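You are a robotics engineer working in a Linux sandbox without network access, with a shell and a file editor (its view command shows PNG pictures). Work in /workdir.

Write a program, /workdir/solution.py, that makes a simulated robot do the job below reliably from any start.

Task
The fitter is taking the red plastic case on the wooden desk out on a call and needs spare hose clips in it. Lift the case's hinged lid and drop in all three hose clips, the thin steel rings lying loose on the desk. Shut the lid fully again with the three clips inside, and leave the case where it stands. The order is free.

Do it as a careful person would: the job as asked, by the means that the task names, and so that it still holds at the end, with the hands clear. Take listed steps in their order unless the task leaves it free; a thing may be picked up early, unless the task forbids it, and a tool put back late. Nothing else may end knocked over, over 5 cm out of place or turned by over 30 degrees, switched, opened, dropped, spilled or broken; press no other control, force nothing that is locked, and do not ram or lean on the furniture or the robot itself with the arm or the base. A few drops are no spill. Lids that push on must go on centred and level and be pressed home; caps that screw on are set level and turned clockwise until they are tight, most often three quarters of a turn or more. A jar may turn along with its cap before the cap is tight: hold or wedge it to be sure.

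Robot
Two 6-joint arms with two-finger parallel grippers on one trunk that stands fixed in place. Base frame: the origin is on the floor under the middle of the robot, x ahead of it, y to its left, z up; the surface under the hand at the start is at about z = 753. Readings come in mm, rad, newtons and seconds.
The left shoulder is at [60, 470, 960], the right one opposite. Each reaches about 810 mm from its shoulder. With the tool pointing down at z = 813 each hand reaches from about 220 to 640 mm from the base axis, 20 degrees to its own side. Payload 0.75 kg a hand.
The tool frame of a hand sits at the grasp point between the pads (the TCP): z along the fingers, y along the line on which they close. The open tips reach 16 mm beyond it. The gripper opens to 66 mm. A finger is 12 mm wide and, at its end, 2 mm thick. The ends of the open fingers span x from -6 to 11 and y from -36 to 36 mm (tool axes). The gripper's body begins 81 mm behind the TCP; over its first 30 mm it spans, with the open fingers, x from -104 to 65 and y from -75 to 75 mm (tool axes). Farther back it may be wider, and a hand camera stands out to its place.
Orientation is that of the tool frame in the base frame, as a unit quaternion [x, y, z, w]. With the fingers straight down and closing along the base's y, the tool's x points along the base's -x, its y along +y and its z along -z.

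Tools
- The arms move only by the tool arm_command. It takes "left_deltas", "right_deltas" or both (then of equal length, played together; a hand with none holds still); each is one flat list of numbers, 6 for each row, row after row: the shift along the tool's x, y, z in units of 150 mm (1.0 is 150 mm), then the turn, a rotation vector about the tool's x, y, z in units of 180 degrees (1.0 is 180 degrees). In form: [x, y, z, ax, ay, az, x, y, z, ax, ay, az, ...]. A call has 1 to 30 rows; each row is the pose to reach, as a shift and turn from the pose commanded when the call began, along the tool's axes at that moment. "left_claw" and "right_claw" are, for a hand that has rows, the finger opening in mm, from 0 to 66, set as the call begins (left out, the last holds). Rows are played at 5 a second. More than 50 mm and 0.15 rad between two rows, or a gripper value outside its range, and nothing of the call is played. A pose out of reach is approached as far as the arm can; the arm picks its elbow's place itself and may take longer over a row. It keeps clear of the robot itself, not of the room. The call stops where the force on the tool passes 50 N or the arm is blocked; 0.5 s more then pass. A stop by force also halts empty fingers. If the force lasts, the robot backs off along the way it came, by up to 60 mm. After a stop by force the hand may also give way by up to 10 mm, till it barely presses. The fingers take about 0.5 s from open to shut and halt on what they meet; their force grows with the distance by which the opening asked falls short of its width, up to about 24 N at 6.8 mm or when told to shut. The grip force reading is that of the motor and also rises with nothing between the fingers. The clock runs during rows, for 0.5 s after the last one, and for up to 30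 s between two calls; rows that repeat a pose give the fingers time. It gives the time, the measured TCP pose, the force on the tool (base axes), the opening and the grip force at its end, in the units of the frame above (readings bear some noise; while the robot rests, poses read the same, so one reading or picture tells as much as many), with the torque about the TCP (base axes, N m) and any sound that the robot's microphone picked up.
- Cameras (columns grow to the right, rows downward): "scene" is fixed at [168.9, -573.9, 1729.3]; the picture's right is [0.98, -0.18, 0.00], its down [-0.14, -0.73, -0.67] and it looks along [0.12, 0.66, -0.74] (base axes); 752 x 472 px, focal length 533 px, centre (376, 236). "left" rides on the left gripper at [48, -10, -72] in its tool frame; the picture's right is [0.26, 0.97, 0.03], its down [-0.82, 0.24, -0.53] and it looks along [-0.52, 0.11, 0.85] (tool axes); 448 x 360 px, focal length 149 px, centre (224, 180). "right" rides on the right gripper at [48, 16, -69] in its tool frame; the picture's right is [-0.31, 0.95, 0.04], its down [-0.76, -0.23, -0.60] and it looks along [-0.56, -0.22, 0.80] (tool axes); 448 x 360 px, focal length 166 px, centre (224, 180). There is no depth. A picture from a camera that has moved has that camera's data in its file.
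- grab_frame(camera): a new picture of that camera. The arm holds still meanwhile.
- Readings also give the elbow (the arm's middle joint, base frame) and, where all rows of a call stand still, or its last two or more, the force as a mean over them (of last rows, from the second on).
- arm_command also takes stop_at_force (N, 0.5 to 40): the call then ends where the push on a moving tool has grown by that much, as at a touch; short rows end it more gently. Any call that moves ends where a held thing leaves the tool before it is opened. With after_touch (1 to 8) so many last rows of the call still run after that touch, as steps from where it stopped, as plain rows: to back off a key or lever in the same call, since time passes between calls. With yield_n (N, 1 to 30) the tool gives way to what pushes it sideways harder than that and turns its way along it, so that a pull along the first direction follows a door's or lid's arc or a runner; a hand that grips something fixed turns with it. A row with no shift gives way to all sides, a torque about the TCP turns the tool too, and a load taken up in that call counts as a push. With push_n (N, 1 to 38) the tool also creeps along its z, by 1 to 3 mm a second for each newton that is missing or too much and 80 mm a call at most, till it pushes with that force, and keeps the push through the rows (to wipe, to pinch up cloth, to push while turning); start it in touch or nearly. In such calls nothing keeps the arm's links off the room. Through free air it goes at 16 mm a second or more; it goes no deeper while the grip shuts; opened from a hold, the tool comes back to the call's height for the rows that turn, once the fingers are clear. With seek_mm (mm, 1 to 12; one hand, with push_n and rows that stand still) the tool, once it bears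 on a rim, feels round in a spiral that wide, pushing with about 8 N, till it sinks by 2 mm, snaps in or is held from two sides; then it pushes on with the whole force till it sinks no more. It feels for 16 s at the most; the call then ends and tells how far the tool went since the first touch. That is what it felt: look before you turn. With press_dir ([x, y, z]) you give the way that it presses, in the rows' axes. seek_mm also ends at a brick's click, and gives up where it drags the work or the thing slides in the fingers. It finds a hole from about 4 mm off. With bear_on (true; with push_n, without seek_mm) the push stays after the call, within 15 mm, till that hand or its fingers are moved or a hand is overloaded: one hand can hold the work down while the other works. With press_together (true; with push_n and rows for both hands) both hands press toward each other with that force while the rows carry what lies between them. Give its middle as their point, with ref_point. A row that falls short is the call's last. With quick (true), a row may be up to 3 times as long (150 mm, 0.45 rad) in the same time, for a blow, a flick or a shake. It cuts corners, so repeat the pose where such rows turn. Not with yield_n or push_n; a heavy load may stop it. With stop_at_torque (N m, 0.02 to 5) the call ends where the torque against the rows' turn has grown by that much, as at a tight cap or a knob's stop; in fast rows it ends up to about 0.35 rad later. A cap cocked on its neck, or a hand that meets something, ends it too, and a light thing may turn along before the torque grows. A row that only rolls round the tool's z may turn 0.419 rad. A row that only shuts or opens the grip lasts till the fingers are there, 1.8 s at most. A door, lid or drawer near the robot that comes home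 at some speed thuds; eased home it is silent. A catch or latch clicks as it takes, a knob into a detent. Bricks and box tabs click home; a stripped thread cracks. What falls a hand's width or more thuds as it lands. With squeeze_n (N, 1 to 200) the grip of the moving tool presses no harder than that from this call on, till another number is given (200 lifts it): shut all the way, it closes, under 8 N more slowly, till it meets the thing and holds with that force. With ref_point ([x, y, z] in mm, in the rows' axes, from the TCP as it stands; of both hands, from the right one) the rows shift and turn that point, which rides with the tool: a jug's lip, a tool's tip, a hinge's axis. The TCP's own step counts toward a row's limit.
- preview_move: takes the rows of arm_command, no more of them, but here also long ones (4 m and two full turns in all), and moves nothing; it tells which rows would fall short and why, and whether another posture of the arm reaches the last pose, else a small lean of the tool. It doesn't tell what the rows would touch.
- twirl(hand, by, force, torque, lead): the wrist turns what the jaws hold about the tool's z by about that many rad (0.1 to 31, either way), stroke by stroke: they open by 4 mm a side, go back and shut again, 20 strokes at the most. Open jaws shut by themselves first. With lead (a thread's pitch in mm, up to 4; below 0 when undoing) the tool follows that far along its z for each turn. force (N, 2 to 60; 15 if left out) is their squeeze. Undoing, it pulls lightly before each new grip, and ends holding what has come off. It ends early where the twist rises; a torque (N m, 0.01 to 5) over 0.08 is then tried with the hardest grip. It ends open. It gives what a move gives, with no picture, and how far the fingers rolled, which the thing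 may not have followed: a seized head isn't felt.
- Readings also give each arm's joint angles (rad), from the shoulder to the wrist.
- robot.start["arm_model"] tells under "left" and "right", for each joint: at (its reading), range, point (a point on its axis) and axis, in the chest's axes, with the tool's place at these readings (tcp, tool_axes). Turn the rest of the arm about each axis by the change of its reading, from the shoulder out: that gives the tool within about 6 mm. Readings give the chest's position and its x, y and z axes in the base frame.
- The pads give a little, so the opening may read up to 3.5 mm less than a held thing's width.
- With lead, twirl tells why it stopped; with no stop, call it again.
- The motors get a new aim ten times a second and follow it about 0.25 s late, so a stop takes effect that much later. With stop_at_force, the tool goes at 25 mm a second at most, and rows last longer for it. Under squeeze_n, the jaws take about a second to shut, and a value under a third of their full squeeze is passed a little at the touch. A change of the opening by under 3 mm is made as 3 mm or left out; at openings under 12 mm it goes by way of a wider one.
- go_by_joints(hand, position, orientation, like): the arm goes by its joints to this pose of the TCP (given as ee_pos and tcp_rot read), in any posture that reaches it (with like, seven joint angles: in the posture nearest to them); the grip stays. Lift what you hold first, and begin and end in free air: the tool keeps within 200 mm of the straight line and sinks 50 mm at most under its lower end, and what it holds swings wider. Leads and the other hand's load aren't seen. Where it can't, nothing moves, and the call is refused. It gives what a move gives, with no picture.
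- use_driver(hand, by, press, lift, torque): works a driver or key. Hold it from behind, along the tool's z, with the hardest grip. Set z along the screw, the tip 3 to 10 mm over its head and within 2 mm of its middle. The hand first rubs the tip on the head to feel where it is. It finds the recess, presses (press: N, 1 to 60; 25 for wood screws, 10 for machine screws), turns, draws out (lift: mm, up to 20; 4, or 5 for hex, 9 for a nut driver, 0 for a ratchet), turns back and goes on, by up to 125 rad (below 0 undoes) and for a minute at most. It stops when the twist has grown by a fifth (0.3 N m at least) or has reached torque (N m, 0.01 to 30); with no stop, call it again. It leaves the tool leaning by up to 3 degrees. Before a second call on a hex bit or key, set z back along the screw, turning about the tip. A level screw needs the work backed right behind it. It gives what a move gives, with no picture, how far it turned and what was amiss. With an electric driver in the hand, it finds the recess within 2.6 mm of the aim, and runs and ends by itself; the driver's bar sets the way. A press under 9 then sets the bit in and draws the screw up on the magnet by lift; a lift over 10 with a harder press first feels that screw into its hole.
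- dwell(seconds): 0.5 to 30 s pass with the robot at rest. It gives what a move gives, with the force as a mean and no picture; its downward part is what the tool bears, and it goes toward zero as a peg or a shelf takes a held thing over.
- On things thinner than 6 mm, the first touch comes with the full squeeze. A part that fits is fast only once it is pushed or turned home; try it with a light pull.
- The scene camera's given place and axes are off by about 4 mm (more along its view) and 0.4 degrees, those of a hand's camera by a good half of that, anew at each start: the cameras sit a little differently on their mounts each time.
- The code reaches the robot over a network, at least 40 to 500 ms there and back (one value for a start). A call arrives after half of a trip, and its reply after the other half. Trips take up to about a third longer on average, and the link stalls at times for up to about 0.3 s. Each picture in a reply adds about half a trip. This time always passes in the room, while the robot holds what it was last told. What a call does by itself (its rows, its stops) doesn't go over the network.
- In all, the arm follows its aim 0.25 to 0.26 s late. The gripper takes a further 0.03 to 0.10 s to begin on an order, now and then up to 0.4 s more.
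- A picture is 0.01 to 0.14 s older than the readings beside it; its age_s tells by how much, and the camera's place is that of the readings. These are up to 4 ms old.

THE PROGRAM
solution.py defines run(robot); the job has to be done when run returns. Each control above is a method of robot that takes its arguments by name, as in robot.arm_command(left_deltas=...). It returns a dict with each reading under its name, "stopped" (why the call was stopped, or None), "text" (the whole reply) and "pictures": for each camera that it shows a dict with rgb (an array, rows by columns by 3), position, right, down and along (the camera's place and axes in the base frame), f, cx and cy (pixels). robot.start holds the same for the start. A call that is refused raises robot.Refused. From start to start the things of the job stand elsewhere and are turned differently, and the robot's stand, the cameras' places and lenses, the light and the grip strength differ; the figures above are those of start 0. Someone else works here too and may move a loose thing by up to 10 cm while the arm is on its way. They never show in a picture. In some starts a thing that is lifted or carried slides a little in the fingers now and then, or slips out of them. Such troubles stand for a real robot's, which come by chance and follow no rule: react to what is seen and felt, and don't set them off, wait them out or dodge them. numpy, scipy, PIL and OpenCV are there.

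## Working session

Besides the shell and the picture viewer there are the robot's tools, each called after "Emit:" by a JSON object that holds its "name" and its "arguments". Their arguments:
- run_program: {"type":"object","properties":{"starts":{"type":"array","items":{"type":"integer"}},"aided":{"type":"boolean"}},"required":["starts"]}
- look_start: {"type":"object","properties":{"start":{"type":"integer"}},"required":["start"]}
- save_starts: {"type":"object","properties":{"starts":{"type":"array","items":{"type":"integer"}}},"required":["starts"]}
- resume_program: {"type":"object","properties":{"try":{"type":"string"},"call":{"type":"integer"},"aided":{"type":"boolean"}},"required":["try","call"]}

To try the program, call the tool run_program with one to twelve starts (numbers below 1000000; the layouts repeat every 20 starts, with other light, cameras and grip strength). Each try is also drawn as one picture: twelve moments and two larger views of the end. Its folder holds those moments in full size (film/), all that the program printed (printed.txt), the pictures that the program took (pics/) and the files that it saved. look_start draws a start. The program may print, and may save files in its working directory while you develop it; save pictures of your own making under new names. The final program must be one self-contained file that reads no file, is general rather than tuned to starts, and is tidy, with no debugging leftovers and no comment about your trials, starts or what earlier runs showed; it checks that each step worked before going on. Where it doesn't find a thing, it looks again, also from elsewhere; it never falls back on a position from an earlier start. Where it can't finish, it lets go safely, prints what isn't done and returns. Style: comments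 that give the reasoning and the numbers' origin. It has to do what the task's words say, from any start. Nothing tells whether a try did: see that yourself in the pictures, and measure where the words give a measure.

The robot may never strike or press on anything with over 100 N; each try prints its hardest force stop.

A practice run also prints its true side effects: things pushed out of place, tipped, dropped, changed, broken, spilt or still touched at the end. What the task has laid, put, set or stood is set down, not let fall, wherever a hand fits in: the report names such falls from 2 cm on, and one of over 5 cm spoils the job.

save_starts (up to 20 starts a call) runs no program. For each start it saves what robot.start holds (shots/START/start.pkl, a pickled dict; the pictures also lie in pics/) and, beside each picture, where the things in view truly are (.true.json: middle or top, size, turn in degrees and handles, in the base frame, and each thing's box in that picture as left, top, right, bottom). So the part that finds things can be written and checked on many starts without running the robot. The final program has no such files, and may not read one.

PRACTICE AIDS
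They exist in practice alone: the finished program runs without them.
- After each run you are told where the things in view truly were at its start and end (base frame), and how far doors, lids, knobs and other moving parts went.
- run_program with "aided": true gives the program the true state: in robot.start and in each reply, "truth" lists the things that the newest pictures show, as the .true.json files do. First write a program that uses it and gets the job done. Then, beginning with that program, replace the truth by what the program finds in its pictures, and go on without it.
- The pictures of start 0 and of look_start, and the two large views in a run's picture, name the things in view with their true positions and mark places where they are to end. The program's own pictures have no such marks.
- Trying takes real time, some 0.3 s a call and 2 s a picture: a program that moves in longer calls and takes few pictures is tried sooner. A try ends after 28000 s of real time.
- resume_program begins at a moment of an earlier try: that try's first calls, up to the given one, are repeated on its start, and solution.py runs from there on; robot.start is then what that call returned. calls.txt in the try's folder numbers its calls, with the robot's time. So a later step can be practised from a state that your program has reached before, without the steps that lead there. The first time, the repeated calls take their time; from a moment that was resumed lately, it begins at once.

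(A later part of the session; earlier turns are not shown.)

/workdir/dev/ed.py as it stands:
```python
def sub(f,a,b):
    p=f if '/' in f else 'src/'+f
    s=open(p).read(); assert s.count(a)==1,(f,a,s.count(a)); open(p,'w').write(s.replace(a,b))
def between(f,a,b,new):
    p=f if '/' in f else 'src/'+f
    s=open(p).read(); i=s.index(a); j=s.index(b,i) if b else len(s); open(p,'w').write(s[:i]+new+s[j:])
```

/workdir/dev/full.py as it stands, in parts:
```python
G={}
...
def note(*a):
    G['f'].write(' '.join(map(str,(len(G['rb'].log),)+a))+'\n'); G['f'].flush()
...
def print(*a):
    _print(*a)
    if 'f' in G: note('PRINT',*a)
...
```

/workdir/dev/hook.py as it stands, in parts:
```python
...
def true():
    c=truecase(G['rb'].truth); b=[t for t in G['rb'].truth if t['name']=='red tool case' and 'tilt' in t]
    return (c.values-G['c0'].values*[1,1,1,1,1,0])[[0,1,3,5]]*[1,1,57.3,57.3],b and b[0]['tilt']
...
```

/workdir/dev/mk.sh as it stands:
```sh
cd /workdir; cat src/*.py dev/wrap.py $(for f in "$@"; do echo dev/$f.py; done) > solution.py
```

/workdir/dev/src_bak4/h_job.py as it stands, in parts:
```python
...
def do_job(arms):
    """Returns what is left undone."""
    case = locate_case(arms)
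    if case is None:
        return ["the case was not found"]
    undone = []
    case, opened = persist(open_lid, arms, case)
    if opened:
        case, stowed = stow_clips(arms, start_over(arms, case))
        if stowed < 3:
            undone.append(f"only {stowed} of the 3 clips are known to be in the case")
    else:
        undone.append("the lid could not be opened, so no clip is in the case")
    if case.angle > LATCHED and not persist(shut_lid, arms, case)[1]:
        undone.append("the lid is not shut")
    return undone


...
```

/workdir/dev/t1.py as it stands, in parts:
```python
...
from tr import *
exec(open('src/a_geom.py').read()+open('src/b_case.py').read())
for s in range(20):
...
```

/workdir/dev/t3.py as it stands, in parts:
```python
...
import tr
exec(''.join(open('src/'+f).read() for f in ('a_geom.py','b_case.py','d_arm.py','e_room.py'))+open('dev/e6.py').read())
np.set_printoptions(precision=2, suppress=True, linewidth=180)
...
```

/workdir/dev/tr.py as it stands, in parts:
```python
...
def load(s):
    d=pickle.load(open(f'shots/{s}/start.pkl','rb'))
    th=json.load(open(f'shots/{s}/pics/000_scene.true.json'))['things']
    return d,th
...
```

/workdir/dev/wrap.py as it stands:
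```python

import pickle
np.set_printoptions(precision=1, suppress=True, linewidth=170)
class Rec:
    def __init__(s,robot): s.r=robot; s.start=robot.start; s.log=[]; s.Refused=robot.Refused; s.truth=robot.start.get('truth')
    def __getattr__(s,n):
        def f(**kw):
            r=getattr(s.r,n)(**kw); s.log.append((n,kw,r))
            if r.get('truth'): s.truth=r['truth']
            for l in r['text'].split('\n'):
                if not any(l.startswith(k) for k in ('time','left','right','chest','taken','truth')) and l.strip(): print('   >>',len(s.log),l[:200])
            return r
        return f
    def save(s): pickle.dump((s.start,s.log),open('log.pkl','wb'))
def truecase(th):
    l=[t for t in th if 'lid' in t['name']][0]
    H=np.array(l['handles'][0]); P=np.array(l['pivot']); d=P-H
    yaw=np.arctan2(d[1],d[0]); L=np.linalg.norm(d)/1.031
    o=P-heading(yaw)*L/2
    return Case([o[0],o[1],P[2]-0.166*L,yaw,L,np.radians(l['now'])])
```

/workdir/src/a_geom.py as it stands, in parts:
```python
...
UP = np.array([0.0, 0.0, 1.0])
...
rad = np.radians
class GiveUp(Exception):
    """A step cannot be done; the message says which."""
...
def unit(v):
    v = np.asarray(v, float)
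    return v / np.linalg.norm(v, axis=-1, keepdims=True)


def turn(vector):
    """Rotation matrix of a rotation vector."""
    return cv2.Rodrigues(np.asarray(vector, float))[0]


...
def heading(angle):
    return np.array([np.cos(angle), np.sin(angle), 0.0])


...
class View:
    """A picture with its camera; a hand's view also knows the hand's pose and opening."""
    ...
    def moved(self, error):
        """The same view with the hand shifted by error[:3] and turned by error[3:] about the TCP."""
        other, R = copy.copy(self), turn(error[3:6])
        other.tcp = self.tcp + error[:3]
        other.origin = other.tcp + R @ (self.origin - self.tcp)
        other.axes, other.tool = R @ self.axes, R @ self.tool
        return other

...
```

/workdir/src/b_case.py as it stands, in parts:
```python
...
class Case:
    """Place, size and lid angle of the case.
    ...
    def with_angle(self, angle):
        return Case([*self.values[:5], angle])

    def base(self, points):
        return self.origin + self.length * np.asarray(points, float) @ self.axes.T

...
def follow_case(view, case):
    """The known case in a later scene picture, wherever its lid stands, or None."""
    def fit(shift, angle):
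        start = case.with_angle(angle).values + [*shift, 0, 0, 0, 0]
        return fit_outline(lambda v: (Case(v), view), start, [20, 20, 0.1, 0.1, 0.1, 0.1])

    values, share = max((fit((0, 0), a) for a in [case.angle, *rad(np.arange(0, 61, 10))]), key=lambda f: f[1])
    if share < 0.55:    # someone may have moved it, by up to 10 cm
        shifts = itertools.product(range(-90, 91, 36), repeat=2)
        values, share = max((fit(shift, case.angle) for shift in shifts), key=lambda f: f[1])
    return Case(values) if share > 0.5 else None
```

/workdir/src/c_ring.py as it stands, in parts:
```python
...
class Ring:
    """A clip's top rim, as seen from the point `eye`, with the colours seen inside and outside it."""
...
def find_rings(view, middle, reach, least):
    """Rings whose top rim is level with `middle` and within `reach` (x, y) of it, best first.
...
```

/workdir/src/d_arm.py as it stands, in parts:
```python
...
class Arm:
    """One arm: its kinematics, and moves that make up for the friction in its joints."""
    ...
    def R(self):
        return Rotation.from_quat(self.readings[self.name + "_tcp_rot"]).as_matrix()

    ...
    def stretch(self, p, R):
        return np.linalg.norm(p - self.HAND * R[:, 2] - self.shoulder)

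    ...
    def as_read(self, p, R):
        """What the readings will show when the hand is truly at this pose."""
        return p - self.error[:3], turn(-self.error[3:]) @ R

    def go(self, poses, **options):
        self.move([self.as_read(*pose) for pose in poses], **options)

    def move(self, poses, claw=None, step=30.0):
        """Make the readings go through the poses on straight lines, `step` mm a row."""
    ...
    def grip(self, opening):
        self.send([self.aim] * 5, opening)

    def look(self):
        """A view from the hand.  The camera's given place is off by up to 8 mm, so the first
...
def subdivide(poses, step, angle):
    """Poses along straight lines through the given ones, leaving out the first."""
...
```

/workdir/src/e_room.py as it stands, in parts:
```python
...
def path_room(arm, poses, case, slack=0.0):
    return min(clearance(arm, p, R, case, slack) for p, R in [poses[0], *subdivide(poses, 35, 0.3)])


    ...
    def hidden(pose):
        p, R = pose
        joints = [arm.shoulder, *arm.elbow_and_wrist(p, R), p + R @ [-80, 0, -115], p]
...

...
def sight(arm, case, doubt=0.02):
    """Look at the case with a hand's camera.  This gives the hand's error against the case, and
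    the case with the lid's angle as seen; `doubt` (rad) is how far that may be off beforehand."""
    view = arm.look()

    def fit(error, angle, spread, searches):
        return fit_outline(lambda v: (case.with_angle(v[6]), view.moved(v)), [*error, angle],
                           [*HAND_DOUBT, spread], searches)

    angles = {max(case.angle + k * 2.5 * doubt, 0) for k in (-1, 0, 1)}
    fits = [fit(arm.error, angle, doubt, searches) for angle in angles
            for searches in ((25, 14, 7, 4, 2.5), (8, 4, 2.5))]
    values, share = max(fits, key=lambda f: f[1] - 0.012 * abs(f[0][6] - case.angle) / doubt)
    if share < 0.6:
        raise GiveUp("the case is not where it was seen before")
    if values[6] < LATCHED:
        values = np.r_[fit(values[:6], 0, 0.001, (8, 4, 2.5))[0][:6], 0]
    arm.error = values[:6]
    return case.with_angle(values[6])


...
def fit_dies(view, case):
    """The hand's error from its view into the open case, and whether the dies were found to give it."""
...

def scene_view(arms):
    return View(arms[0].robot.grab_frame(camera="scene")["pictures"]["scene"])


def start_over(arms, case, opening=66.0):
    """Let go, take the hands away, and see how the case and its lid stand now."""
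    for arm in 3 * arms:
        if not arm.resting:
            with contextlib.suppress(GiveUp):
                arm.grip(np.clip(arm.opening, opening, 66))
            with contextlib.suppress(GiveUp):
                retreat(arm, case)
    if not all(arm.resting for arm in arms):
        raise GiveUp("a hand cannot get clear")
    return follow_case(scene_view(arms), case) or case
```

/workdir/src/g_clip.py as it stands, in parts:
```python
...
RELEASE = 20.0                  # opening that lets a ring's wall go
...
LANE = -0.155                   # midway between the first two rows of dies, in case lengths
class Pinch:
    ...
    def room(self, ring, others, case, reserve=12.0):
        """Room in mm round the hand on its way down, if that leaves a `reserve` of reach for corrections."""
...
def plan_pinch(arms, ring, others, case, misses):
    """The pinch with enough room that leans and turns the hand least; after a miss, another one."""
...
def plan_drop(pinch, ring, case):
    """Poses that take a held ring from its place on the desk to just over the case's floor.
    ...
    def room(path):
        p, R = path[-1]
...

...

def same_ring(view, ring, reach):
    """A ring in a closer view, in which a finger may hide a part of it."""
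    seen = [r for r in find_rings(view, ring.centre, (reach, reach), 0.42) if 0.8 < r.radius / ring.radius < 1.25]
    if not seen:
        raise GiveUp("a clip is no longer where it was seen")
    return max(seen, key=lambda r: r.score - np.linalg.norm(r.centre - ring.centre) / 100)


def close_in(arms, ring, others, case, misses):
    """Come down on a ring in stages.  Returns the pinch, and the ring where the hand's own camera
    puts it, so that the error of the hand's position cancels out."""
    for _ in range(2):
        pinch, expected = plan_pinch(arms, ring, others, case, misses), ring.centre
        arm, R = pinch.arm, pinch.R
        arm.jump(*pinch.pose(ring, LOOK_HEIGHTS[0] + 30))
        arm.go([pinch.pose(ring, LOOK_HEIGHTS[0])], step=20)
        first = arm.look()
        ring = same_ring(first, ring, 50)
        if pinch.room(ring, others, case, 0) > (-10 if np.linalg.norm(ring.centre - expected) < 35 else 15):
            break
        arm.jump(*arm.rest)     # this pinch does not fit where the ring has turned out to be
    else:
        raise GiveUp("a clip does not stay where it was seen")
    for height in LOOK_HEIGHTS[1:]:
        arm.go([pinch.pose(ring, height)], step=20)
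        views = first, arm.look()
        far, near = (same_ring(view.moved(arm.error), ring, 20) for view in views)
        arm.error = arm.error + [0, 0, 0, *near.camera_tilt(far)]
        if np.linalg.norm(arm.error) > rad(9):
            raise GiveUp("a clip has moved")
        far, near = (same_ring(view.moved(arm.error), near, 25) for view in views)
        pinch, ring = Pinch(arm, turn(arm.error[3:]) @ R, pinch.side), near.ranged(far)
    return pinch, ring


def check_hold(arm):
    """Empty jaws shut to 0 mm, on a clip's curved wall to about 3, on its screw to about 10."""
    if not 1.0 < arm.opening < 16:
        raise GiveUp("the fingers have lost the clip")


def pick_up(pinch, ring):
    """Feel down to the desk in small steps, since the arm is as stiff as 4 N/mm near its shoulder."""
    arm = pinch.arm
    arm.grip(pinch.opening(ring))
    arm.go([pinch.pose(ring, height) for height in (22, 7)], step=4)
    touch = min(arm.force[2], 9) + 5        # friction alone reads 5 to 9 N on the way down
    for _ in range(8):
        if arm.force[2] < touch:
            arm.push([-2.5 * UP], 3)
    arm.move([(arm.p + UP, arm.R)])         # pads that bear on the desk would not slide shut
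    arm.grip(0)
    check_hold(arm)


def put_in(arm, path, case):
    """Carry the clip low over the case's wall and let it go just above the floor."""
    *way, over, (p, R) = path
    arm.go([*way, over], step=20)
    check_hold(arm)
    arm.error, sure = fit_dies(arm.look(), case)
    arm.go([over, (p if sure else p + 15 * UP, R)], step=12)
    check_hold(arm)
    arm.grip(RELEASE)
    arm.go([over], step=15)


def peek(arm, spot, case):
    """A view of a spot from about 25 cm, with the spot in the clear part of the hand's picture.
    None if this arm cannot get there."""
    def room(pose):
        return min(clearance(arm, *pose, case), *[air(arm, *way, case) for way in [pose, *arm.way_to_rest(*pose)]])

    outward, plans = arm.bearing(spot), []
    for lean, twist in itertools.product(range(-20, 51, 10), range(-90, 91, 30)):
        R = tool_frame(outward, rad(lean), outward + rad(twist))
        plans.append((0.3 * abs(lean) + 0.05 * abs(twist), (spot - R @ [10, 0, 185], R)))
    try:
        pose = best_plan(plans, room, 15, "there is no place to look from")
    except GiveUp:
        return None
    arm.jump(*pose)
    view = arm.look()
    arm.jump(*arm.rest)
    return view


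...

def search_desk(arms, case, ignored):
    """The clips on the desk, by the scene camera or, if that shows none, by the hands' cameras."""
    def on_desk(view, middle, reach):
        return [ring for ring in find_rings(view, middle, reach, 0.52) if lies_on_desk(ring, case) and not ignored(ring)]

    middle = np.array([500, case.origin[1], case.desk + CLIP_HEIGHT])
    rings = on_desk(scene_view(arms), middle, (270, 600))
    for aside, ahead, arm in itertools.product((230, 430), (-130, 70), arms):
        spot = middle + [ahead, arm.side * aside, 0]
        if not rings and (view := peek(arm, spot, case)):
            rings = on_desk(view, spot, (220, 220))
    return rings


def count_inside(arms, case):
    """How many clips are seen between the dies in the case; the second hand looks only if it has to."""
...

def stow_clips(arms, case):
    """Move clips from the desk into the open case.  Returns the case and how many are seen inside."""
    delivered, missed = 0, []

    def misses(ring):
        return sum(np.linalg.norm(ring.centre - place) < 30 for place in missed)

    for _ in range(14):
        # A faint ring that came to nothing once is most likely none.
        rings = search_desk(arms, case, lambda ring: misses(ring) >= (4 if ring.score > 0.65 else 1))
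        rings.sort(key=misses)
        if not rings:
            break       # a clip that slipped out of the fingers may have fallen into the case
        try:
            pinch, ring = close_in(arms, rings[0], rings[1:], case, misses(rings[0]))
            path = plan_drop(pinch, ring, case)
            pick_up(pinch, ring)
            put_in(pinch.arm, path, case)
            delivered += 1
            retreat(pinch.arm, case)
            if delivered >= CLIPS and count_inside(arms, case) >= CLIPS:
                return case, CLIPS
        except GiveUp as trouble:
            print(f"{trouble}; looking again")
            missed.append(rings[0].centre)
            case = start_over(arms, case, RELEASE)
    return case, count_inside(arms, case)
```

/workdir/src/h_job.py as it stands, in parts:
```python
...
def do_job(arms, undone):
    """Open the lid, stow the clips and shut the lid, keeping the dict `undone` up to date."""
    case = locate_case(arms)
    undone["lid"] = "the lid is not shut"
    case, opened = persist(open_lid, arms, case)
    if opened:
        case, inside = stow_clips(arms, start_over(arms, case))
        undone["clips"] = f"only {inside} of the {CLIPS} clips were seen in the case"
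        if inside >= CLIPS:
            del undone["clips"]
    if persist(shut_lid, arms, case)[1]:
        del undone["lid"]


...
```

```bash
cd /workdir; for s in 213 216; do echo == $s; grep "ring\|dies\|pick\|PRINT" runs/030_start$s/notes.txt | cut -c1-170; done; grep -h "pick off" runs/030*/notes.txt | awk '{$1="";$2="";$3=""; printf "%s;", $0}'
```

```text
== 213
48 rings [383. 127.] r18 0.85; [480.  64.] r18 0.70; [ 459. -144.] r20 0.67; [ 449. -240.] r16 0.64; [576.  58.] r14 0.64; [378.  67.] r17 0.61; [392. 175.] r23 0.57;
51 PRINT a clip is no longer where it was seen; looking again
56 rings [383. 127.] r18 0.85; [480.  64.] r18 0.69; [ 459. -144.] r20 0.67; [ 449. -240.] r16 0.64; [576.  58.] r14 0.64; [378.  67.] r17 0.60; [392. 175.] r23 0.58;
63 ring [ 465.4 -234.7  755.8] [16.1  5.5 -5.5] r16.1/16.3 sc0.93 tilt [ 0.2 -1.2 -0. ]
70 pick off [-2.2 -0.3 -6.2] open 12.0
73 dies 0.94 [-12.3  -1.6   3.5] [-0.4 -0.8  2.8]
80 rings [383. 127.] r18 0.83; [ 459. -144.] r20 0.67; [479.  64.] r18 0.66; [576.  58.] r14 0.63; [477. 126.] r13 0.62; [380. 187.] r16 0.62; [378.  66.] r18 0.60;
83 PRINT a clip is no longer where it was seen; looking again
88 rings [383. 127.] r18 0.83; [480.  64.] r18 0.66; [378.  66.] r18 0.66; [ 459. -144.] r20 0.66; [576.  58.] r14 0.64; [380. 187.] r16 0.62; [477. 126.] r13 0.62;
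91 PRINT a clip is no longer where it was seen; looking again
96 rings [383. 127.] r18 0.83; [480.  63.] r18 0.67; [ 459. -144.] r20 0.66; [378.  66.] r18 0.66; [576.  58.] r14 0.64; [380. 187.] r16 0.63; [477. 126.] r13 0.62;
99 PRINT a clip is no longer where it was seen; looking again
104 rings [383. 127.] r18 0.83; [480.  63.] r18 0.66; [378.  66.] r18 0.66; [ 459. -144.] r20 0.66; [576.  58.] r14 0.64; [380. 187.] r16 0.62; [477. 126.] r13 0.62;
107 rings [ 461. -141.] r25 0.76; [502. 105.] r22 0.54;
110 rings [410. 425.] r19 0.86;
117 ring [421.6 436.3 763.6] [12.1 11.4  2.2] r20.0/19.5 sc0.91 tilt [ 3.7 -1.7  0.4]
125 pick off [ 1.9  0.4 -0.4] open 2.5
128 dies 0.90 [-14.7  -8.6  -2.6] [ 2.3 -3.5 -4.1]
135 rings [383. 127.] r18 0.83; [434. 148.] r21 0.73; [378.  66.] r18 0.67; [480.  63.] r18 0.67; [ 459. -144.] r20 0.67; [478. 125.] r13 0.64; [576.  58.] r14 0.64; [380
138 rings [ 461. -141.] r25 0.71; [503. 104.] r22 0.53;
141 rings [406. 169.] r16 0.64;
144 rings [ 462. -132.] r25 0.85; [606.  58.] r18 0.61;
147 rings [504. 158.] r20 0.73;
150 rings
153 rings
156 rings [ 472. -128.] r25 0.87;
159 rings
162 dies 0.98 [-10.7  -1.9   1.3] [ 0.2 -1.5  2.7]
162 rings [387.  62.] r18 0.94; [391. 123.] r18 0.92; [439. 145.] r20 0.89; [391. 186.] r18 0.88; [432.  48.] r15 0.81; [494. 183.] r17 0.78; [591. 180.] r18 0.78; [490. 
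165 dies 0.98 [-14.3  -9.   -1. ] [ 1.4 -3.5 -4.2]
165 rings [391. 182.] r18 0.83; [392. 120.] r17 0.79; [440. 144.] r21 0.74; [388.  57.] r17 0.58; [493. 180.] r16 0.49; [490.  51.] r19 0.46;
184 PRINT    >> 184 heard: click
193 PRINT Not done: only 2 of the 3 clips were seen in the case
== 216
21 rings [745.  46.] r16 0.80; [527.  66.] r15 0.79; [639.  56.] r15 0.78; [524.  -2.] r16 0.70; [630. -13.] r14 0.53;
24 rings
27 rings [544.  60.] r15 0.76; [537.  -8.] r15 0.70;
30 rings [ 537. -300.] r17 0.88; [ 620. -196.] r29 0.78; [512. -40.] r13 0.58;
37 ring [ 536.2 -301.5  770. ] [-0.8 -1.8  9.1] r16.4/17.1 sc0.95 tilt [-1.1 -0.3 -0. ]
47 pick off [-5.6 -3.1 -3.2] open 2.4
50 dies 0.90 [-0.7 -7.6 -9.4] [-1.1 -0.6  0.6]
57 rings [745.  46.] r16 0.80; [527.  66.] r15 0.79; [639.  56.] r15 0.77; [524.  -2.] r16 0.70; [563. -73.] r16 0.54; [630. -14.] r14 0.53;
60 rings
63 rings [544.  61.] r15 0.79; [537.  -8.] r15 0.71;
66 rings [ 620. -196.] r28 0.79;
73 ring [ 617.  -202.5  769.5] [-3.3 -6.4  8.6] r27.5/28.4 sc0.86 tilt [-0.9 -0.2 -0.2]
81 pick off [-0.6 -0.4 -3.2] open 3.1
84 dies 0.78 [-4.  -5.7 -9.3] [-1.6 -1.4 -0.9]
91 rings [745.  46.] r16 0.80; [527.  66.] r15 0.78; [639.  57.] r15 0.78; [524.  -2.] r16 0.77; [574. -31.] r27 0.69;
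94 rings
97 rings [544.  60.] r15 0.80; [538. -11.] r17 0.60;
100 rings [512. -40.] r13 0.56;
103 rings [528.   1.] r16 0.91; [586. 304.] r23 0.86; [532.  64.] r15 0.69; [763.  40.] r14 0.53;
110 ring [575.1 292.6 768.9] [-10.9 -11.7   8. ] r22.3/23.5 sc0.92 tilt [-2.5  2.7 -0.7]
118 pick off [-3.8 -2.1 -4.7] open 11.5
120 dies 0.73 [ 3.4  0.2 -7.3] [-1.7  3.3 -0.1]
129 dies 0.97 [-1.9 -2.5 -5.4] [-2.2 -0.3 -0.4]
129 rings [524.  61.] r16 0.92; [520.  -7.] r16 0.91; [511. -74.] r17 0.89; [559. -85.] r17 0.84; [635.  51.] r16 0.79; [571. -37.] r27 0.77;
132 dies 0.96 [ 2.4 -0.8 -7.6] [-1.9  2.4  0.1]
132 rings [524.  58.] r16 0.94; [520. -10.] r16 0.91; [510. -76.] r16 0.83; [636.  48.] r14 0.76; [569. -40.] r27 0.68; [622. -89.] r17 0.66; [628. -19.] r15 0.65; [743. 
133 rings [525.  -2.] r16 0.80; [528.  66.] r15 0.79; [745.  46.] r16 0.79; [639.  56.] r15 0.78; [573. -33.] r27 0.59; [630. -13.] r14 0.55;
136 rings
139 rings [544.  61.] r15 0.78; [538.  -9.] r16 0.66;
142 rings [512. -40.] r13 0.59;
145 rings [528.   1.] r16 0.91; [532.  64.] r15 0.68; [763.  41.] r14 0.55;
148 rings
151 rings
154 rings
157 rings
160 dies 0.93 [-2.7 -3.3 -5.4] [-2.  -0.4 -0.6]
160 rings [524.  61.] r16 0.92; [520.  -7.] r16 0.91; [510. -74.] r17 0.90; [570. -37.] r28 0.81; [559. -86.] r17 0.81; [636.  51.] r16 0.76;
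163 dies 0.97 [ 2.7 -1.9 -7.6] [-1.7  2.4  0.4]
163 rings [520. -10.] r16 0.93; [524.  57.] r16 0.92; [511. -76.] r16 0.81; [636.  48.] r14 0.74; [570. -40.] r27 0.71; [558. -88.] r17 0.71; [628. -19.] r15 0.70; [742. 
185 PRINT    >> 185 heard: click
194 PRINT Not done: only 2 of the 3 clips were seen in the case
   [-0.5 0.7 -0.7] open 2.6;   [-3.6 -0.6 -4.5] open 1.9;   [ 2.9 0.9 -1. ] open 3.1;   [-1.2 0.7 -3.6] open 2.5;   [-0.7 0.1 0.9] open 2.2;   [ 0.3 -1.5 -3.3] open 3.4;   [ 0.1 0.4 -3. ] open 11.2;   [ 0.2 -0.7 -0.6] open 2.4;   [-2.8 0.4 -1.4] open 2.9;   [-0.4 0.8 -3. ] open 3.6;   [-1.1 -0.5 -3.7] open 3.7;   [-2.3 0.3 -3.2] open 2.6;   [-2.2 -0.3 -6.2] open 12.0;   [ 1.9 0.4 -0.4] open 2.5;   [-2.9 0.2 -2. ] open 4.2;   [-0.5 -0.4 -1.1] open 11.4;   [-0.7 -0.8 -2.5] open 2.7;   [ 0.1 -0.3 -2.4] open 3.0;   [-2.9 0.9 -2.7] open 2.6;   [-4.1 0.7 -1.2] open 3.6;   [-5.6 -3.1 -3.2] open 2.4;   [-0.6 -0.4 -3.2] open 3.1;   [-3.8 -2.1 -4.7] open 11.5;   [ 0.8 -0.6 -0.6] open 10.6;   [-3. -1.5 -4.8] open 2.8;   [-5.5 -0.1 -0.4] open 3.1;   [-1.2 0. 1.4] open 3.8;   [0.6 0.3 3. ] open 3.8;   [-4.6 0.1 -0.3] open 3.0;   [ 1.4 1.2 -1.3] open 2.5;   [-4.1 -0.3 -0.5] open 3.6;   [-1.2 -1.3 -0.7] open 2.5;   [-2.2 -0.5 -1.1] open 3.5;   [ 0.4 -0.6 1.8] open 3.6;   [-0.5 0.3 -5.1] open 2.5;
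```

```bash
cd /workdir && python - <<'E'
import json,glob,collections
print(collections.Counter((t.get('tilt'),t['size'][2]) for f in glob.glob('shots/*/pics/000_scene.true.json') for t in json.load(open(f))['things'] if 'clip' in t['name']))
print(sorted(t['now'] for f in glob.glob('shots/*/pics/000_scene.true.json') for t in json.load(open(f))['things'] if 'lid' in t['name']))
exec(open('dev/ed.py').read())
sub('d_arm.py','''    def go(self, poses, **options):
        self.move([self.as_read(*pose) for pose in poses], **options)
''','''    def within_reach(self, p, R):
        """The pose, leant about the TCP by up to 9 degrees if a correction has put it too far out."""
        axis = np.cross(R[:, 2], unit(p - self.HAND * R[:, 2] - self.shoulder))
        angle = np.clip((self.stretch(p, R) - 593) / (self.HAND * np.linalg.norm(axis)), 0, rad(9))
        return p, turn(angle * unit(axis)) @ R

    def go(self, poses, **options):
        """Take the hand truly through the poses, as far as its error is known."""
        self.move([self.within_reach(*self.as_read(*pose)) for pose in poses], **options)
''')
sub('e_room.py','''    if share < 0.6:
        raise GiveUp("the case is not''','''    # An error beyond what hand and scene camera can have together means that the case has been moved.
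    if share < 0.6 or np.linalg.norm(values[:3]) > 55 or np.linalg.norm(values[3:6]) > rad(11):
        raise GiveUp("the case is not''')
between('g_clip.py','def same_ring','    if not seen:','''def same_ring(view, ring, reach, size_doubt=1.25):
    """A ring in a closer view, in which a finger may hide a part of it."""
    seen = [r for r in find_rings(view, ring.centre, (reach, reach), 0.42)
            if 1 / size_doubt < r.radius / ring.radius < size_doubt]
''')
sub('g_clip.py','same_ring(first, ring, 50)','same_ring(first, ring, 50, 2.0)')
between('g_clip.py','def check_hold','def pick_up','''def holds_clip(arm):
    """Empty jaws shut to 0 mm, on a clip's curved wall to about 3, on its screw to about 11."""
    return 0.8 < arm.opening < 16


def check_hold(arm):
    if not holds_clip(arm):
        raise GiveUp("there is no clip between the fingers")


''')
between('g_clip.py','def put_in','def peek','''def put_in(arm, path, case):
    """Carry the clip low over the case's wall and let it go just above the floor."""
    *way, over, (p, R) = path
    way_back = [arm.within_reach(*arm.as_read(*pose)) for pose in [over, *way[::-1]]] + [(arm.p + 3 * UP, arm.R)]
    try:
        arm.go([*way, over], step=20)
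        check_hold(arm)
        arm.error, sure = fit_dies(arm.look(), case)
        if not sure:    # the case may have been moved; going by the scene camera takes a wider margin
            now = follow_case(scene_view(arm.robot), case)
            arm.error[:3], p = case.base([LANE, 0, 0]) - now.base([LANE, 0, 0]), p + 10 * UP
        arm.go([over, (p, R)], step=12)
    except GiveUp:
        if holds_clip(arm) and np.linalg.norm(arm.p - way_back[-1][0]) > 15:
            arm.move(way_back, step=20)     # set it down where it was rather than let it fall
        raise
    arm.grip(RELEASE)
    arm.go([over], step=15)


''')
sub('g_clip.py','def search_desk(arms, case, ignored):','def search_desk(arms, scene, case, ignored):')
sub('g_clip.py','on_desk(scene_view(arms), middle','on_desk(scene, middle')
sub('g_clip.py','''        # A faint ring that came to nothing once is most likely none.
        rings = search_desk(arms, case,''','''        scene = scene_view(arms[0].robot)
        case = follow_case(scene, case)
        # A faint ring that came to nothing once is most likely none.
        rings = search_desk(arms, scene, case,''')
sub('g_clip.py','''    return case, count_inside(arms, case)
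''','''    return case, max(delivered, count_inside(arms, case))     # a clip that leans on another one is hard to see
''')
sub('g_clip.py','how many are seen inside','how many are inside')
sub('h_job.py','clips were seen in the case','clips are known to be in the case')
sub('e_room.py','''def scene_view(arms):
    return View(arms[0].robot.grab''','''def scene_view(robot):
    return View(robot.grab''')
sub('e_room.py','follow_case(scene_view(arms), case) or case','follow_case(scene_view(arms[0].robot), case)')
sub('b_case.py','wherever its lid stands, or None."""','wherever its lid stands; unchanged if it is hidden."""')
sub('b_case.py','if share > 0.5 else None','if share > 0.5 else case')
sub('h_job.py','stow_clips(arms, start_over(arms, case))','stow_clips(arms, case)')
E
cat > dev/p3.py <<'E'
exec(open('/workdir/dev/lib.py').read())
from multiprocessing import Pool
def one(a):
    st,side,x,gap,r=a
    d,th=load(st); c=Case(truecase(th)).with_angle(rad(53)); arms=[Arm(None,d,n) for n in ('left','right')]
    cen=c.base([x,side*(c.HALF_WIDTH+(r+gap)/c.length),0]) if side else c.base([-.5-(r+gap)/c.length,x,0])
    ring=Ring(None,cen+11*UP,r,1,None); out='%s (%3.0f,%4.0f)'%(a,*cen[:2])
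    try:
        p=plan_pinch(arms,ring,[],c,0); out+=' %s lean%2.0f room%3.0f'%(p.arm.name[0],np.degrees(np.arccos(-p.R[2,2]*.99999)),p.room(ring,[],c))
        path=plan_drop(p,ring,c); R=path[-1][1]
        out+=' drop tilt%2.0f room%3.0f'%(np.degrees(np.arccos((R@p.R.T)[2,2]*.99999)),path_room(p.arm,path,c,.7))
    except GiveUp as e: out+=' '+str(e)
    return out
print('\n'.join(Pool(2).map(one,[(st,side,x,gap,r) for st in (6,5,16) for side,x in((1,-.3),(-1,-.3),(1,.1),(-1,.1),(0,0.1)) for gap,r in((3,15),(15,20))])))
E
python dev/p3.py
```

```text
Counter({(0, 11.0): 153, (0, 10.0): 69, (0, 12.0): 42})
[-0.0, -0.0, -0.0, -0.0, -0.0, -0.0, -0.0, -0.0, -0.0, -0.0, -0.0, -0.0, -0.0, -0.0, -0.0, -0.0, -0.0, -0.0, -0.0, -0.0, -0.0, -0.0, -0.0, -0.0, -0.0, -0.0, -0.0, -0.0, -0.0, -0.0, -0.0, -0.0, -0.0, -0.0, -0.0, -0.0, -0.0, -0.0, -0.0, -0.0, -0.0, -0.0, -0.0, -0.0, -0.0, -0.0, -0.0, -0.0, -0.0, 4.7, 4.7, 4.7, 4.7, 4.7, 4.7, 5.5, 5.5, 5.5, 5.5, 5.9, 5.9, 5.9, 5.9, 6.2, 6.2, 6.2, 6.2, 6.5, 6.5, 6.5, 6.5, 7.3, 7.3, 7.3, 7.3, 7.3, 8.4, 8.4, 8.4, 8.4, 9.3, 9.3, 9.3, 9.3, 10.6, 10.6, 10.6, 10.6]
(6, 1, -0.3, 3, 15) (353, 170) l lean21 room 20 drop tilt20 room 24
(6, 1, -0.3, 15, 20) (352, 187) l lean14 room 30 drop tilt15 room 24
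(6, -1, -0.3, 3, 15) (364, -98) r lean21 room 20 drop tilt20 room 24
(6, -1, -0.3, 15, 20) (365,-115) r lean14 room 30 drop tilt15 room 24
(6, 1, 0.1, 3, 15) (496, 176) l lean21 room 21 drop tilt 9 room 28
(6, 1, 0.1, 15, 20) (495, 193) l lean14 room 31 drop tilt 2 room 30
(6, -1, 0.1, 3, 15) (508, -92) r lean21 room 21 drop tilt 9 room 28
(6, -1, 0.1, 15, 20) (508,-109) r lean14 room 31 drop tilt 2 room 31
(6, 0, 0.1, 3, 15) (267,  67) l lean 0 room  5 drop tilt 6 room 29
(6, 0, 0.1, 15, 20) (250,  67) l lean 7 room 13 drop tilt 8 room 29
(5, 1, -0.3, 3, 15) (433, 224) l lean21 room 20 drop tilt22 room 29
(5, 1, -0.3, 15, 20) (431, 241) l lean14 room 32 drop tilt15 room 25
(5, -1, -0.3, 3, 15) (457, -39) r lean21 room 21 drop tilt24 room 15
(5, -1, -0.3, 15, 20) (459, -56) r lean14 room 33 drop tilt47 room 21
(5, 1, 0.1, 3, 15) (573, 238) l lean21 room 23 drop tilt 9 room 27
(5, 1, 0.1, 15, 20) (572, 254) l lean21 room 19 drop tilt15 room 14
(5, -1, 0.1, 3, 15) (598, -26) a clip is out of reach
(5, -1, 0.1, 15, 20) (599, -43) a clip is out of reach
(5, 0, 0.1, 3, 15) (354, 119) l lean21 room 20 drop tilt20 room 30
(5, 0, 0.1, 15, 20) (337, 118) l lean14 room 31 drop tilt 4 room 20
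(16, 1, -0.3, 3, 15) (529, 130) l lean21 room 21 drop tilt30 room 14
(16, 1, -0.3, 15, 20) (531, 147) l lean14 room 29 drop tilt31 room 19
(16, -1, -0.3, 3, 15) (500,-131) r lean21 room 21 drop tilt21 room 22
(16, -1, -0.3, 15, 20) (498,-148) r lean14 room 29 drop tilt29 room 19
(16, 1, 0.1, 3, 15) (668, 114) a clip is out of reach
(16, 1, 0.1, 15, 20) (670, 131) l lean42 room  5 drop tilt41 room 23
(16, -1, 0.1, 3, 15) (639,-147) r lean35 room 19 drop tilt28 room 23
(16, -1, 0.1, 15, 20) (637,-164) r lean35 room 32 drop tilt31 room 18
(16, 0, 0.1, 3, 15) (431,  44) l lean21 room 20 drop tilt25 room 20
(16, 0, 0.1, 15, 20) (414,  46) l lean14 room 30 drop tilt24 room 19
```

```bash
cd /workdir && cat > dev/inj.py <<'E'
_lc=locate_case; _cl2=close_in; _pi=put_in; _fc=find_case; _run2=run
def run(robot):
    G['rng']=np.random.default_rng(int(np.asarray(robot.start['pictures']['scene']['rgb']).sum())); G['n']=0; G['m']=0
    G['blind']=G['rng'].random()<0.35
    _run2(robot)
def find_case(view):
    if G['blind'] and view.tcp is None: note('INJ blind'); return None
    c=_fc(view); note('find',c and c.values); return c
def locate_case(arms):
    c=_lc(arms); g=G['rng']
    if G['blind']: return c
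    d=np.r_[g.uniform(25,100)*heading(g.uniform(0,6.28)),g.uniform(-.2,.2)*(g.random()<.5),0,0]; note('INJ case',d*[1,1,1,57,1,1]); return Case(c.values+d)
def close_in(arms,ring,*a):
    G['n']+=1; g=G['rng']
    if G['n']==1:
        ring=copy.copy(ring); d=g.uniform(30,90)*heading(np.sign(ring.centre[1])*g.uniform(0.5,2.6)); ring.centre=ring.centre+d; note('INJ ring',d)
    return _cl2(arms,ring,*a)
def put_in(arm,path,case):
    G['m']+=1; g=G['rng']
    if G['m'] in (1,3):
        w=subdivide([arm.true_pose,*path[:3]],20,1); k=g.integers(2,len(w)); arm.go(w[:k],step=20); arm.grip(14); arm.grip(0); note('INJ slip',arm.p)
        path=w[k:]+path[2:]
    return _pi(arm,path,case)
E
sh dev/mk.sh full inj; python -c "import solution"
```

```text
(no output)
```

Emit:
{"name": "run_program", "arguments": {"starts": [213,221,223,226,227,232,236,239], "aided": true}}

```text
start 213: the program crashed; ended at 4 s after 4 calls; force stops 0; side effects: none; picture: runs/031_start213/film.png
truly, at the start (base frame, mm): tool case lid middle [494.0, 125.0, 821.0], turned to -0.0 degrees (shut 0.0, open 60.0); hose clip middle [462.0, -239.0, 756.0], turned -71.0 degrees; hose clip middle [426.0, 437.0, 756.0], turned 74.0 degrees; hose clip middle [462.0, -136.0, 756.0], turned 177.0 degrees; threading die middle [393.0, 66.0, 762.0], turned -94.0 degrees
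truly, at the end (base frame, mm): tool case lid middle [494.0, 125.0, 821.0], turned to -0.0 degrees (shut 0.0, open 60.0); hose clip middle [462.0, -239.0, 756.0], turned -71.0 degrees; hose clip middle [426.0, 437.0, 756.0], turned 74.0 degrees; hose clip middle [462.0, -136.0, 756.0], turned 177.0 degrees
truly, parts that move: tool case lid turns from 0 (shut) to 60 (open) degrees: -0 at the start, -0 to -0 on the way, -0 at the end
Traceback (most recent call last):
  File "solution.py", line 1394, in run
    _run2(robot)
    ~~~~~^^^^^^^
  File "solution.py", line 1388, in run
    try: _run(rb)
         ~~~~^^^^
  File "solution.py", line 1325, in run
    do_job(arms, undone)
    ~~~~~~^^^^^^^^^^^^^^
  File "solution.py", line 1303, in do_job
    case = locate_case(arms)
  File "solution.py", line 1399, in locate_case
    c=_lc(arms); g=G['rng']
  File "solution.py", line 1278, in locate_case
    case = find_case(scene_view(arms))
                     ~~~~~~~~~~^^^^^^
  File "solution.py", line 761, in scene_view
    return View(robot.grab_frame(camera="scene")["pictures"]["scene"])
                ^^^^^^^^^^^^^^^^
AttributeError: 'list' object has no attribute 'grab_frame'

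start 221: the program crashed; ended at 2 s after 4 calls; force stops 0; side effects: none; picture: runs/031_start221/film.png
truly, at the start (base frame, mm): tool case lid middle [557.0, -49.0, 827.0], turned to -0.0 degrees (shut 0.0, open 60.0); hose clip middle [356.0, -373.0, 752.0], turned -177.0 degrees; hose clip middle [426.0, 232.0, 752.0], turned -13.0 degrees; hose clip middle [519.0, -263.0, 752.0], turned -112.0 degrees
truly, at the end (base frame, mm): tool case lid middle [557.0, -49.0, 827.0], turned to -0.0 degrees (shut 0.0, open 60.0); hose clip middle [356.0, -373.0, 752.0], turned -177.0 degrees; hose clip middle [426.0, 232.0, 752.0], turned -13.0 degrees; hose clip middle [519.0, -263.0, 752.0], turned -112.0 degrees
truly, parts that move: tool case lid turns from 0 (shut) to 60 (open) degrees: -0 at the start, -0 to -0 on the way, -0 at the end
Traceback (most recent call last):
  File "solution.py", line 1394, in run
    _run2(robot)
    ~~~~~^^^^^^^
  File "solution.py", line 1388, in run
    try: _run(rb)
         ~~~~^^^^
  File "solution.py", line 1325, in run
    do_job(arms, undone)
    ~~~~~~^^^^^^^^^^^^^^
  File "solution.py", line 1303, in do_job
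    case = locate_case(arms)
  File "solution.py", line 1399, in locate_case
    c=_lc(arms); g=G['rng']
  File "solution.py", line 1278, in locate_case
    case = find_case(scene_view(arms))
                     ~~~~~~~~~~^^^^^^
  File "solution.py", line 761, in scene_view
    return View(robot.grab_frame(camera="scene")["pictures"]["scene"])
                ^^^^^^^^^^^^^^^^
AttributeError: 'list' object has no attribute 'grab_frame'

start 223: the program crashed; ended at 2 s after 4 calls; force stops 0; side effects: none; picture: runs/031_start223/film.png
truly, at the start (base frame, mm): tool case lid middle [502.0, 48.0, 854.0], turned to 8.4 degrees (shut 0.0, open 60.0); hose clip middle [445.0, -268.0, 762.0], turned -126.0 degrees; hose clip middle [541.0, 296.0, 762.0], turned -157.0 degrees; hose clip middle [603.0, -181.0, 762.0], turned -22.0 degrees
truly, at the end (base frame, mm): tool case lid middle [502.0, 48.0, 854.0], turned to 8.4 degrees (shut 0.0, open 60.0); hose clip middle [445.0, -268.0, 762.0], turned -126.0 degrees; hose clip middle [541.0, 296.0, 762.0], turned -157.0 degrees; hose clip middle [603.0, -181.0, 762.0], turned -22.0 degrees
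truly, parts that move: tool case lid turns from 0 (shut) to 60 (open) degrees: 8.4 at the start, 8.4 to 8.4 on the way, 8.4 at the end
Traceback (most recent call last):
  File "solution.py", line 1394, in run
    _run2(robot)
    ~~~~~^^^^^^^
  File "solution.py", line 1388, in run
    try: _run(rb)
         ~~~~^^^^
  File "solution.py", line 1325, in run
    do_job(arms, undone)
    ~~~~~~^^^^^^^^^^^^^^
  File "solution.py", line 1303, in do_job
    case = locate_case(arms)
  File "solution.py", line 1399, in locate_case
    c=_lc(arms); g=G['rng']
  File "solution.py", line 1278, in locate_case
    case = find_case(scene_view(arms))
                     ~~~~~~~~~~^^^^^^
  File "solution.py", line 761, in scene_view
    return View(robot.grab_frame(camera="scene")["pictures"]["scene"])
                ^^^^^^^^^^^^^^^^
AttributeError: 'list' object has no attribute 'grab_frame'

start 226: the program crashed; ended at 3 s after 4 calls; force stops 0; side effects: none; picture: runs/031_start226/film.png
truly, at the start (base frame, mm): tool case lid middle [466.0, 40.0, 829.0], turned to -0.0 degrees (shut 0.0, open 60.0); hose clip middle [383.0, -311.0, 755.0], turned 157.0 degrees; hose clip middle [320.0, 237.0, 755.0], turned 25.0 degrees; hose clip middle [517.0, -170.0, 755.0], turned 106.0 degrees
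truly, at the end (base frame, mm): tool case lid middle [466.0, 40.0, 829.0], turned to -0.0 degrees (shut 0.0, open 60.0); hose clip middle [383.0, -311.0, 755.0], turned 157.0 degrees; hose clip middle [320.0, 237.0, 755.0], turned 25.0 degrees; hose clip middle [517.0, -170.0, 755.0], turned 106.0 degrees
truly, parts that move: tool case lid turns from 0 (shut) to 60 (open) degrees: -0 at the start, -0 to -0 on the way, -0 at the end
Traceback (most recent call last):
  File "solution.py", line 1394, in run
    _run2(robot)
    ~~~~~^^^^^^^
  File "solution.py", line 1388, in run
    try: _run(rb)
         ~~~~^^^^
  File "solution.py", line 1325, in run
    do_job(arms, undone)
    ~~~~~~^^^^^^^^^^^^^^
  File "solution.py", line 1303, in do_job
    case = locate_case(arms)
  File "solution.py", line 1399, in locate_case
    c=_lc(arms); g=G['rng']
  File "solution.py", line 1278, in locate_case
    case = find_case(scene_view(arms))
                     ~~~~~~~~~~^^^^^^
  File "solution.py", line 761, in scene_view
    return View(robot.grab_frame(camera="scene")["pictures"]["scene"])
                ^^^^^^^^^^^^^^^^
AttributeError: 'list' object has no attribute 'grab_frame'

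start 227: the program crashed; ended at 2 s after 4 calls; force stops 0; side effects: none; picture: runs/031_start227/film.png
truly, at the start (base frame, mm): tool case lid middle [494.0, 46.0, 831.0], turned to -0.0 degrees (shut 0.0, open 60.0); hose clip middle [417.0, -229.0, 756.0], turned 68.0 degrees; hose clip middle [496.0, 212.0, 756.0], turned 104.0 degrees; hose clip middle [495.0, -169.0, 756.0], turned -32.0 degrees
truly, at the end (base frame, mm): tool case lid middle [494.0, 46.0, 831.0], turned to -0.0 degrees (shut 0.0, open 60.0); hose clip middle [417.0, -229.0, 756.0], turned 68.0 degrees; hose clip middle [496.0, 212.0, 756.0], turned 104.0 degrees; hose clip middle [495.0, -169.0, 756.0], turned -32.0 degrees
truly, parts that move: tool case lid turns from 0 (shut) to 60 (open) degrees: -0 at the start, -0 to -0 on the way, -0 at the end
Traceback (most recent call last):
  File "solution.py", line 1394, in run
    _run2(robot)
    ~~~~~^^^^^^^
  File "solution.py", line 1388, in run
    try: _run(rb)
         ~~~~^^^^
  File "solution.py", line 1325, in run
    do_job(arms, undone)
    ~~~~~~^^^^^^^^^^^^^^
  File "solution.py", line 1303, in do_job
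    case = locate_case(arms)
  File "solution.py", line 1399, in locate_case
    c=_lc(arms); g=G['rng']
  File "solution.py", line 1278, in locate_case
    case = find_case(scene_view(arms))
                     ~~~~~~~~~~^^^^^^
  File "solution.py", line 761, in scene_view
    return View(robot.grab_frame(camera="scene")["pictures"]["scene"])
                ^^^^^^^^^^^^^^^^
AttributeError: 'list' object has no attribute 'grab_frame'

start 232: the program crashed; ended at 4 s after 4 calls; force stops 0; side effects: none; picture: runs/031_start232/film.png
truly, at the start (base frame, mm): tool case lid middle [510.0, 36.0, 843.0], turned to 7.3 degrees (shut 0.0, open 60.0); hose clip middle [359.0, -161.0, 756.0], turned -8.0 degrees; hose clip middle [396.0, 242.0, 756.0], turned 22.0 degrees; hose clip middle [445.0, -167.0, 756.0], turned -44.0 degrees
truly, at the end (base frame, mm): tool case lid middle [510.0, 36.0, 843.0], turned to 7.3 degrees (shut 0.0, open 60.0); hose clip middle [359.0, -161.0, 756.0], turned -8.0 degrees; hose clip middle [396.0, 242.0, 756.0], turned 22.0 degrees; hose clip middle [445.0, -167.0, 756.0], turned -44.0 degrees; threading die middle [427.0, 127.0, 762.0], turned -112.0 degrees
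truly, parts that move: tool case lid turns from 0 (shut) to 60 (open) degrees: 7.3 at the start, 7.3 to 7.3 on the way, 7.3 at the end
Traceback (most recent call last):
  File "solution.py", line 1394, in run
    _run2(robot)
    ~~~~~^^^^^^^
  File "solution.py", line 1388, in run
    try: _run(rb)
         ~~~~^^^^
  File "solution.py", line 1325, in run
    do_job(arms, undone)
    ~~~~~~^^^^^^^^^^^^^^
  File "solution.py", line 1303, in do_job
    case = locate_case(arms)
  File "solution.py", line 1399, in locate_case
    c=_lc(arms); g=G['rng']
  File "solution.py", line 1278, in locate_case
    case = find_case(scene_view(arms))
                     ~~~~~~~~~~^^^^^^
  File "solution.py", line 761, in scene_view
    return View(robot.grab_frame(camera="scene")["pictures"]["scene"])
                ^^^^^^^^^^^^^^^^
AttributeError: 'list' object has no attribute 'grab_frame'

start 236: the program crashed; ended at 3 s after 4 calls; force stops 0; side effects: none; picture: runs/031_start236/film.png
truly, at the start (base frame, mm): tool case lid middle [621.0, -13.0, 850.0], turned to 4.7 degrees (shut 0.0, open 60.0); hose clip middle [532.0, -301.0, 764.0], turned 172.0 degrees; hose clip middle [576.0, 295.0, 764.0], turned -47.0 degrees; hose clip middle [612.0, -203.0, 764.0], turned -163.0 degrees
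truly, at the end (base frame, mm): tool case lid middle [621.0, -13.0, 850.0], turned to 4.7 degrees (shut 0.0, open 60.0); hose clip middle [532.0, -301.0, 764.0], turned 172.0 degrees; hose clip middle [576.0, 295.0, 764.0], turned -47.0 degrees; hose clip middle [612.0, -203.0, 764.0], turned -163.0 degrees
truly, parts that move: tool case lid turns from 0 (shut) to 60 (open) degrees: 4.7 at the start, 4.7 to 4.7 on the way, 4.7 at the end
Traceback (most recent call last):
  File "solution.py", line 1394, in run
    _run2(robot)
    ~~~~~^^^^^^^
  File "solution.py", line 1388, in run
    try: _run(rb)
         ~~~~^^^^
  File "solution.py", line 1325, in run
    do_job(arms, undone)
    ~~~~~~^^^^^^^^^^^^^^
  File "solution.py", line 1303, in do_job
    case = locate_case(arms)
  File "solution.py", line 1399, in locate_case
    c=_lc(arms); g=G['rng']
  File "solution.py", line 1278, in locate_case
    case = find_case(scene_view(arms))
                     ~~~~~~~~~~^^^^^^
  File "solution.py", line 761, in scene_view
    return View(robot.grab_frame(camera="scene")["pictures"]["scene"])
                ^^^^^^^^^^^^^^^^
AttributeError: 'list' object has no attribute 'grab_frame'

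start 239: the program crashed; ended at 5 s after 4 calls; force stops 0; side effects: none; picture: runs/031_start239/film.png
truly, at the start (base frame, mm): tool case lid middle [547.0, 14.0, 841.0], turned to 6.2 degrees (shut 0.0, open 60.0); hose clip middle [330.0, -344.0, 756.0], turned 10.0 degrees; hose clip middle [428.0, 221.0, 756.0], turned -77.0 degrees; hose clip middle [436.0, -213.0, 756.0], turned -176.0 degrees
truly, at the end (base frame, mm): tool case lid middle [547.0, 14.0, 841.0], turned to 6.2 degrees (shut 0.0, open 60.0); hose clip middle [330.0, -344.0, 756.0], turned 10.0 degrees; hose clip middle [428.0, 221.0, 756.0], turned -77.0 degrees; hose clip middle [436.0, -213.0, 756.0], turned -176.0 degrees
truly, parts that move: tool case lid turns from 0 (shut) to 60 (open) degrees: 6.2 at the start, 6.2 to 6.2 on the way, 6.2 at the end
Traceback (most recent call last):
  File "solution.py", line 1394, in run
    _run2(robot)
    ~~~~~^^^^^^^
  File "solution.py", line 1388, in run
    try: _run(rb)
         ~~~~^^^^
  File "solution.py", line 1325, in run
    do_job(arms, undone)
    ~~~~~~^^^^^^^^^^^^^^
  File "solution.py", line 1303, in do_job
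    case = locate_case(arms)
  File "solution.py", line 1399, in locate_case
    c=_lc(arms); g=G['rng']
  File "solution.py", line 1278, in locate_case
    case = find_case(scene_view(arms))
                     ~~~~~~~~~~^^^^^^
  File "solution.py", line 761, in scene_view
    return View(robot.grab_frame(camera="scene")["pictures"]["scene"])
                ^^^^^^^^^^^^^^^^
AttributeError: 'list' object has no attribute 'grab_frame'
```

```bash
cd /workdir && sed -i 's/find_case(scene_view(arms))/find_case(scene_view(arms[0].robot))/' src/h_job.py && grep -n "scene_view(" src/*.py && cat > dev/smoke.py <<'E'
import sys,pickle,glob
g={}; exec(compile(''.join(open(f).read() for f in sorted(glob.glob('src/*.py'))),'src','exec'),g)
s,log=pickle.load(open(f'runs/{sys.argv[1]}/log.pkl','rb'))
class R:
    start=s; i=0
    class Refused(Exception): pass
    def __getattr__(me,n):
        def f(**kw):
            if n=='grab_frame':
                while not(log[me.i][0]==n and log[me.i][1]==kw): me.i+=1
                me.i+=1
                if me.i<len(log) and log[me.i][0]==n and log[me.i][1]==kw=={'camera':'scene'}: me.i+=1
                return log[me.i-1][2]
            if me.i<len(log) and log[me.i][0]!='grab_frame': me.i+=1; me.last=log[me.i-1][2]
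            return me.last
        return f
g['run'](R())
E
time python dev/smoke.py 030_start219 && sh dev/mk.sh full inj
```

```text
src/e_room.py:160:def scene_view(robot):
src/e_room.py:174:    return follow_case(scene_view(arms[0].robot), case)
src/g_clip.py:162:            now = follow_case(scene_view(arm.robot), case)
src/g_clip.py:235:        scene = scene_view(arms[0].robot)
src/h_job.py:5:    case = find_case(scene_view(arms[0].robot))
The clips are in the case and its lid is shut.
real	0m22.507s
user	0m22.005s
sys	0m0.409s
```

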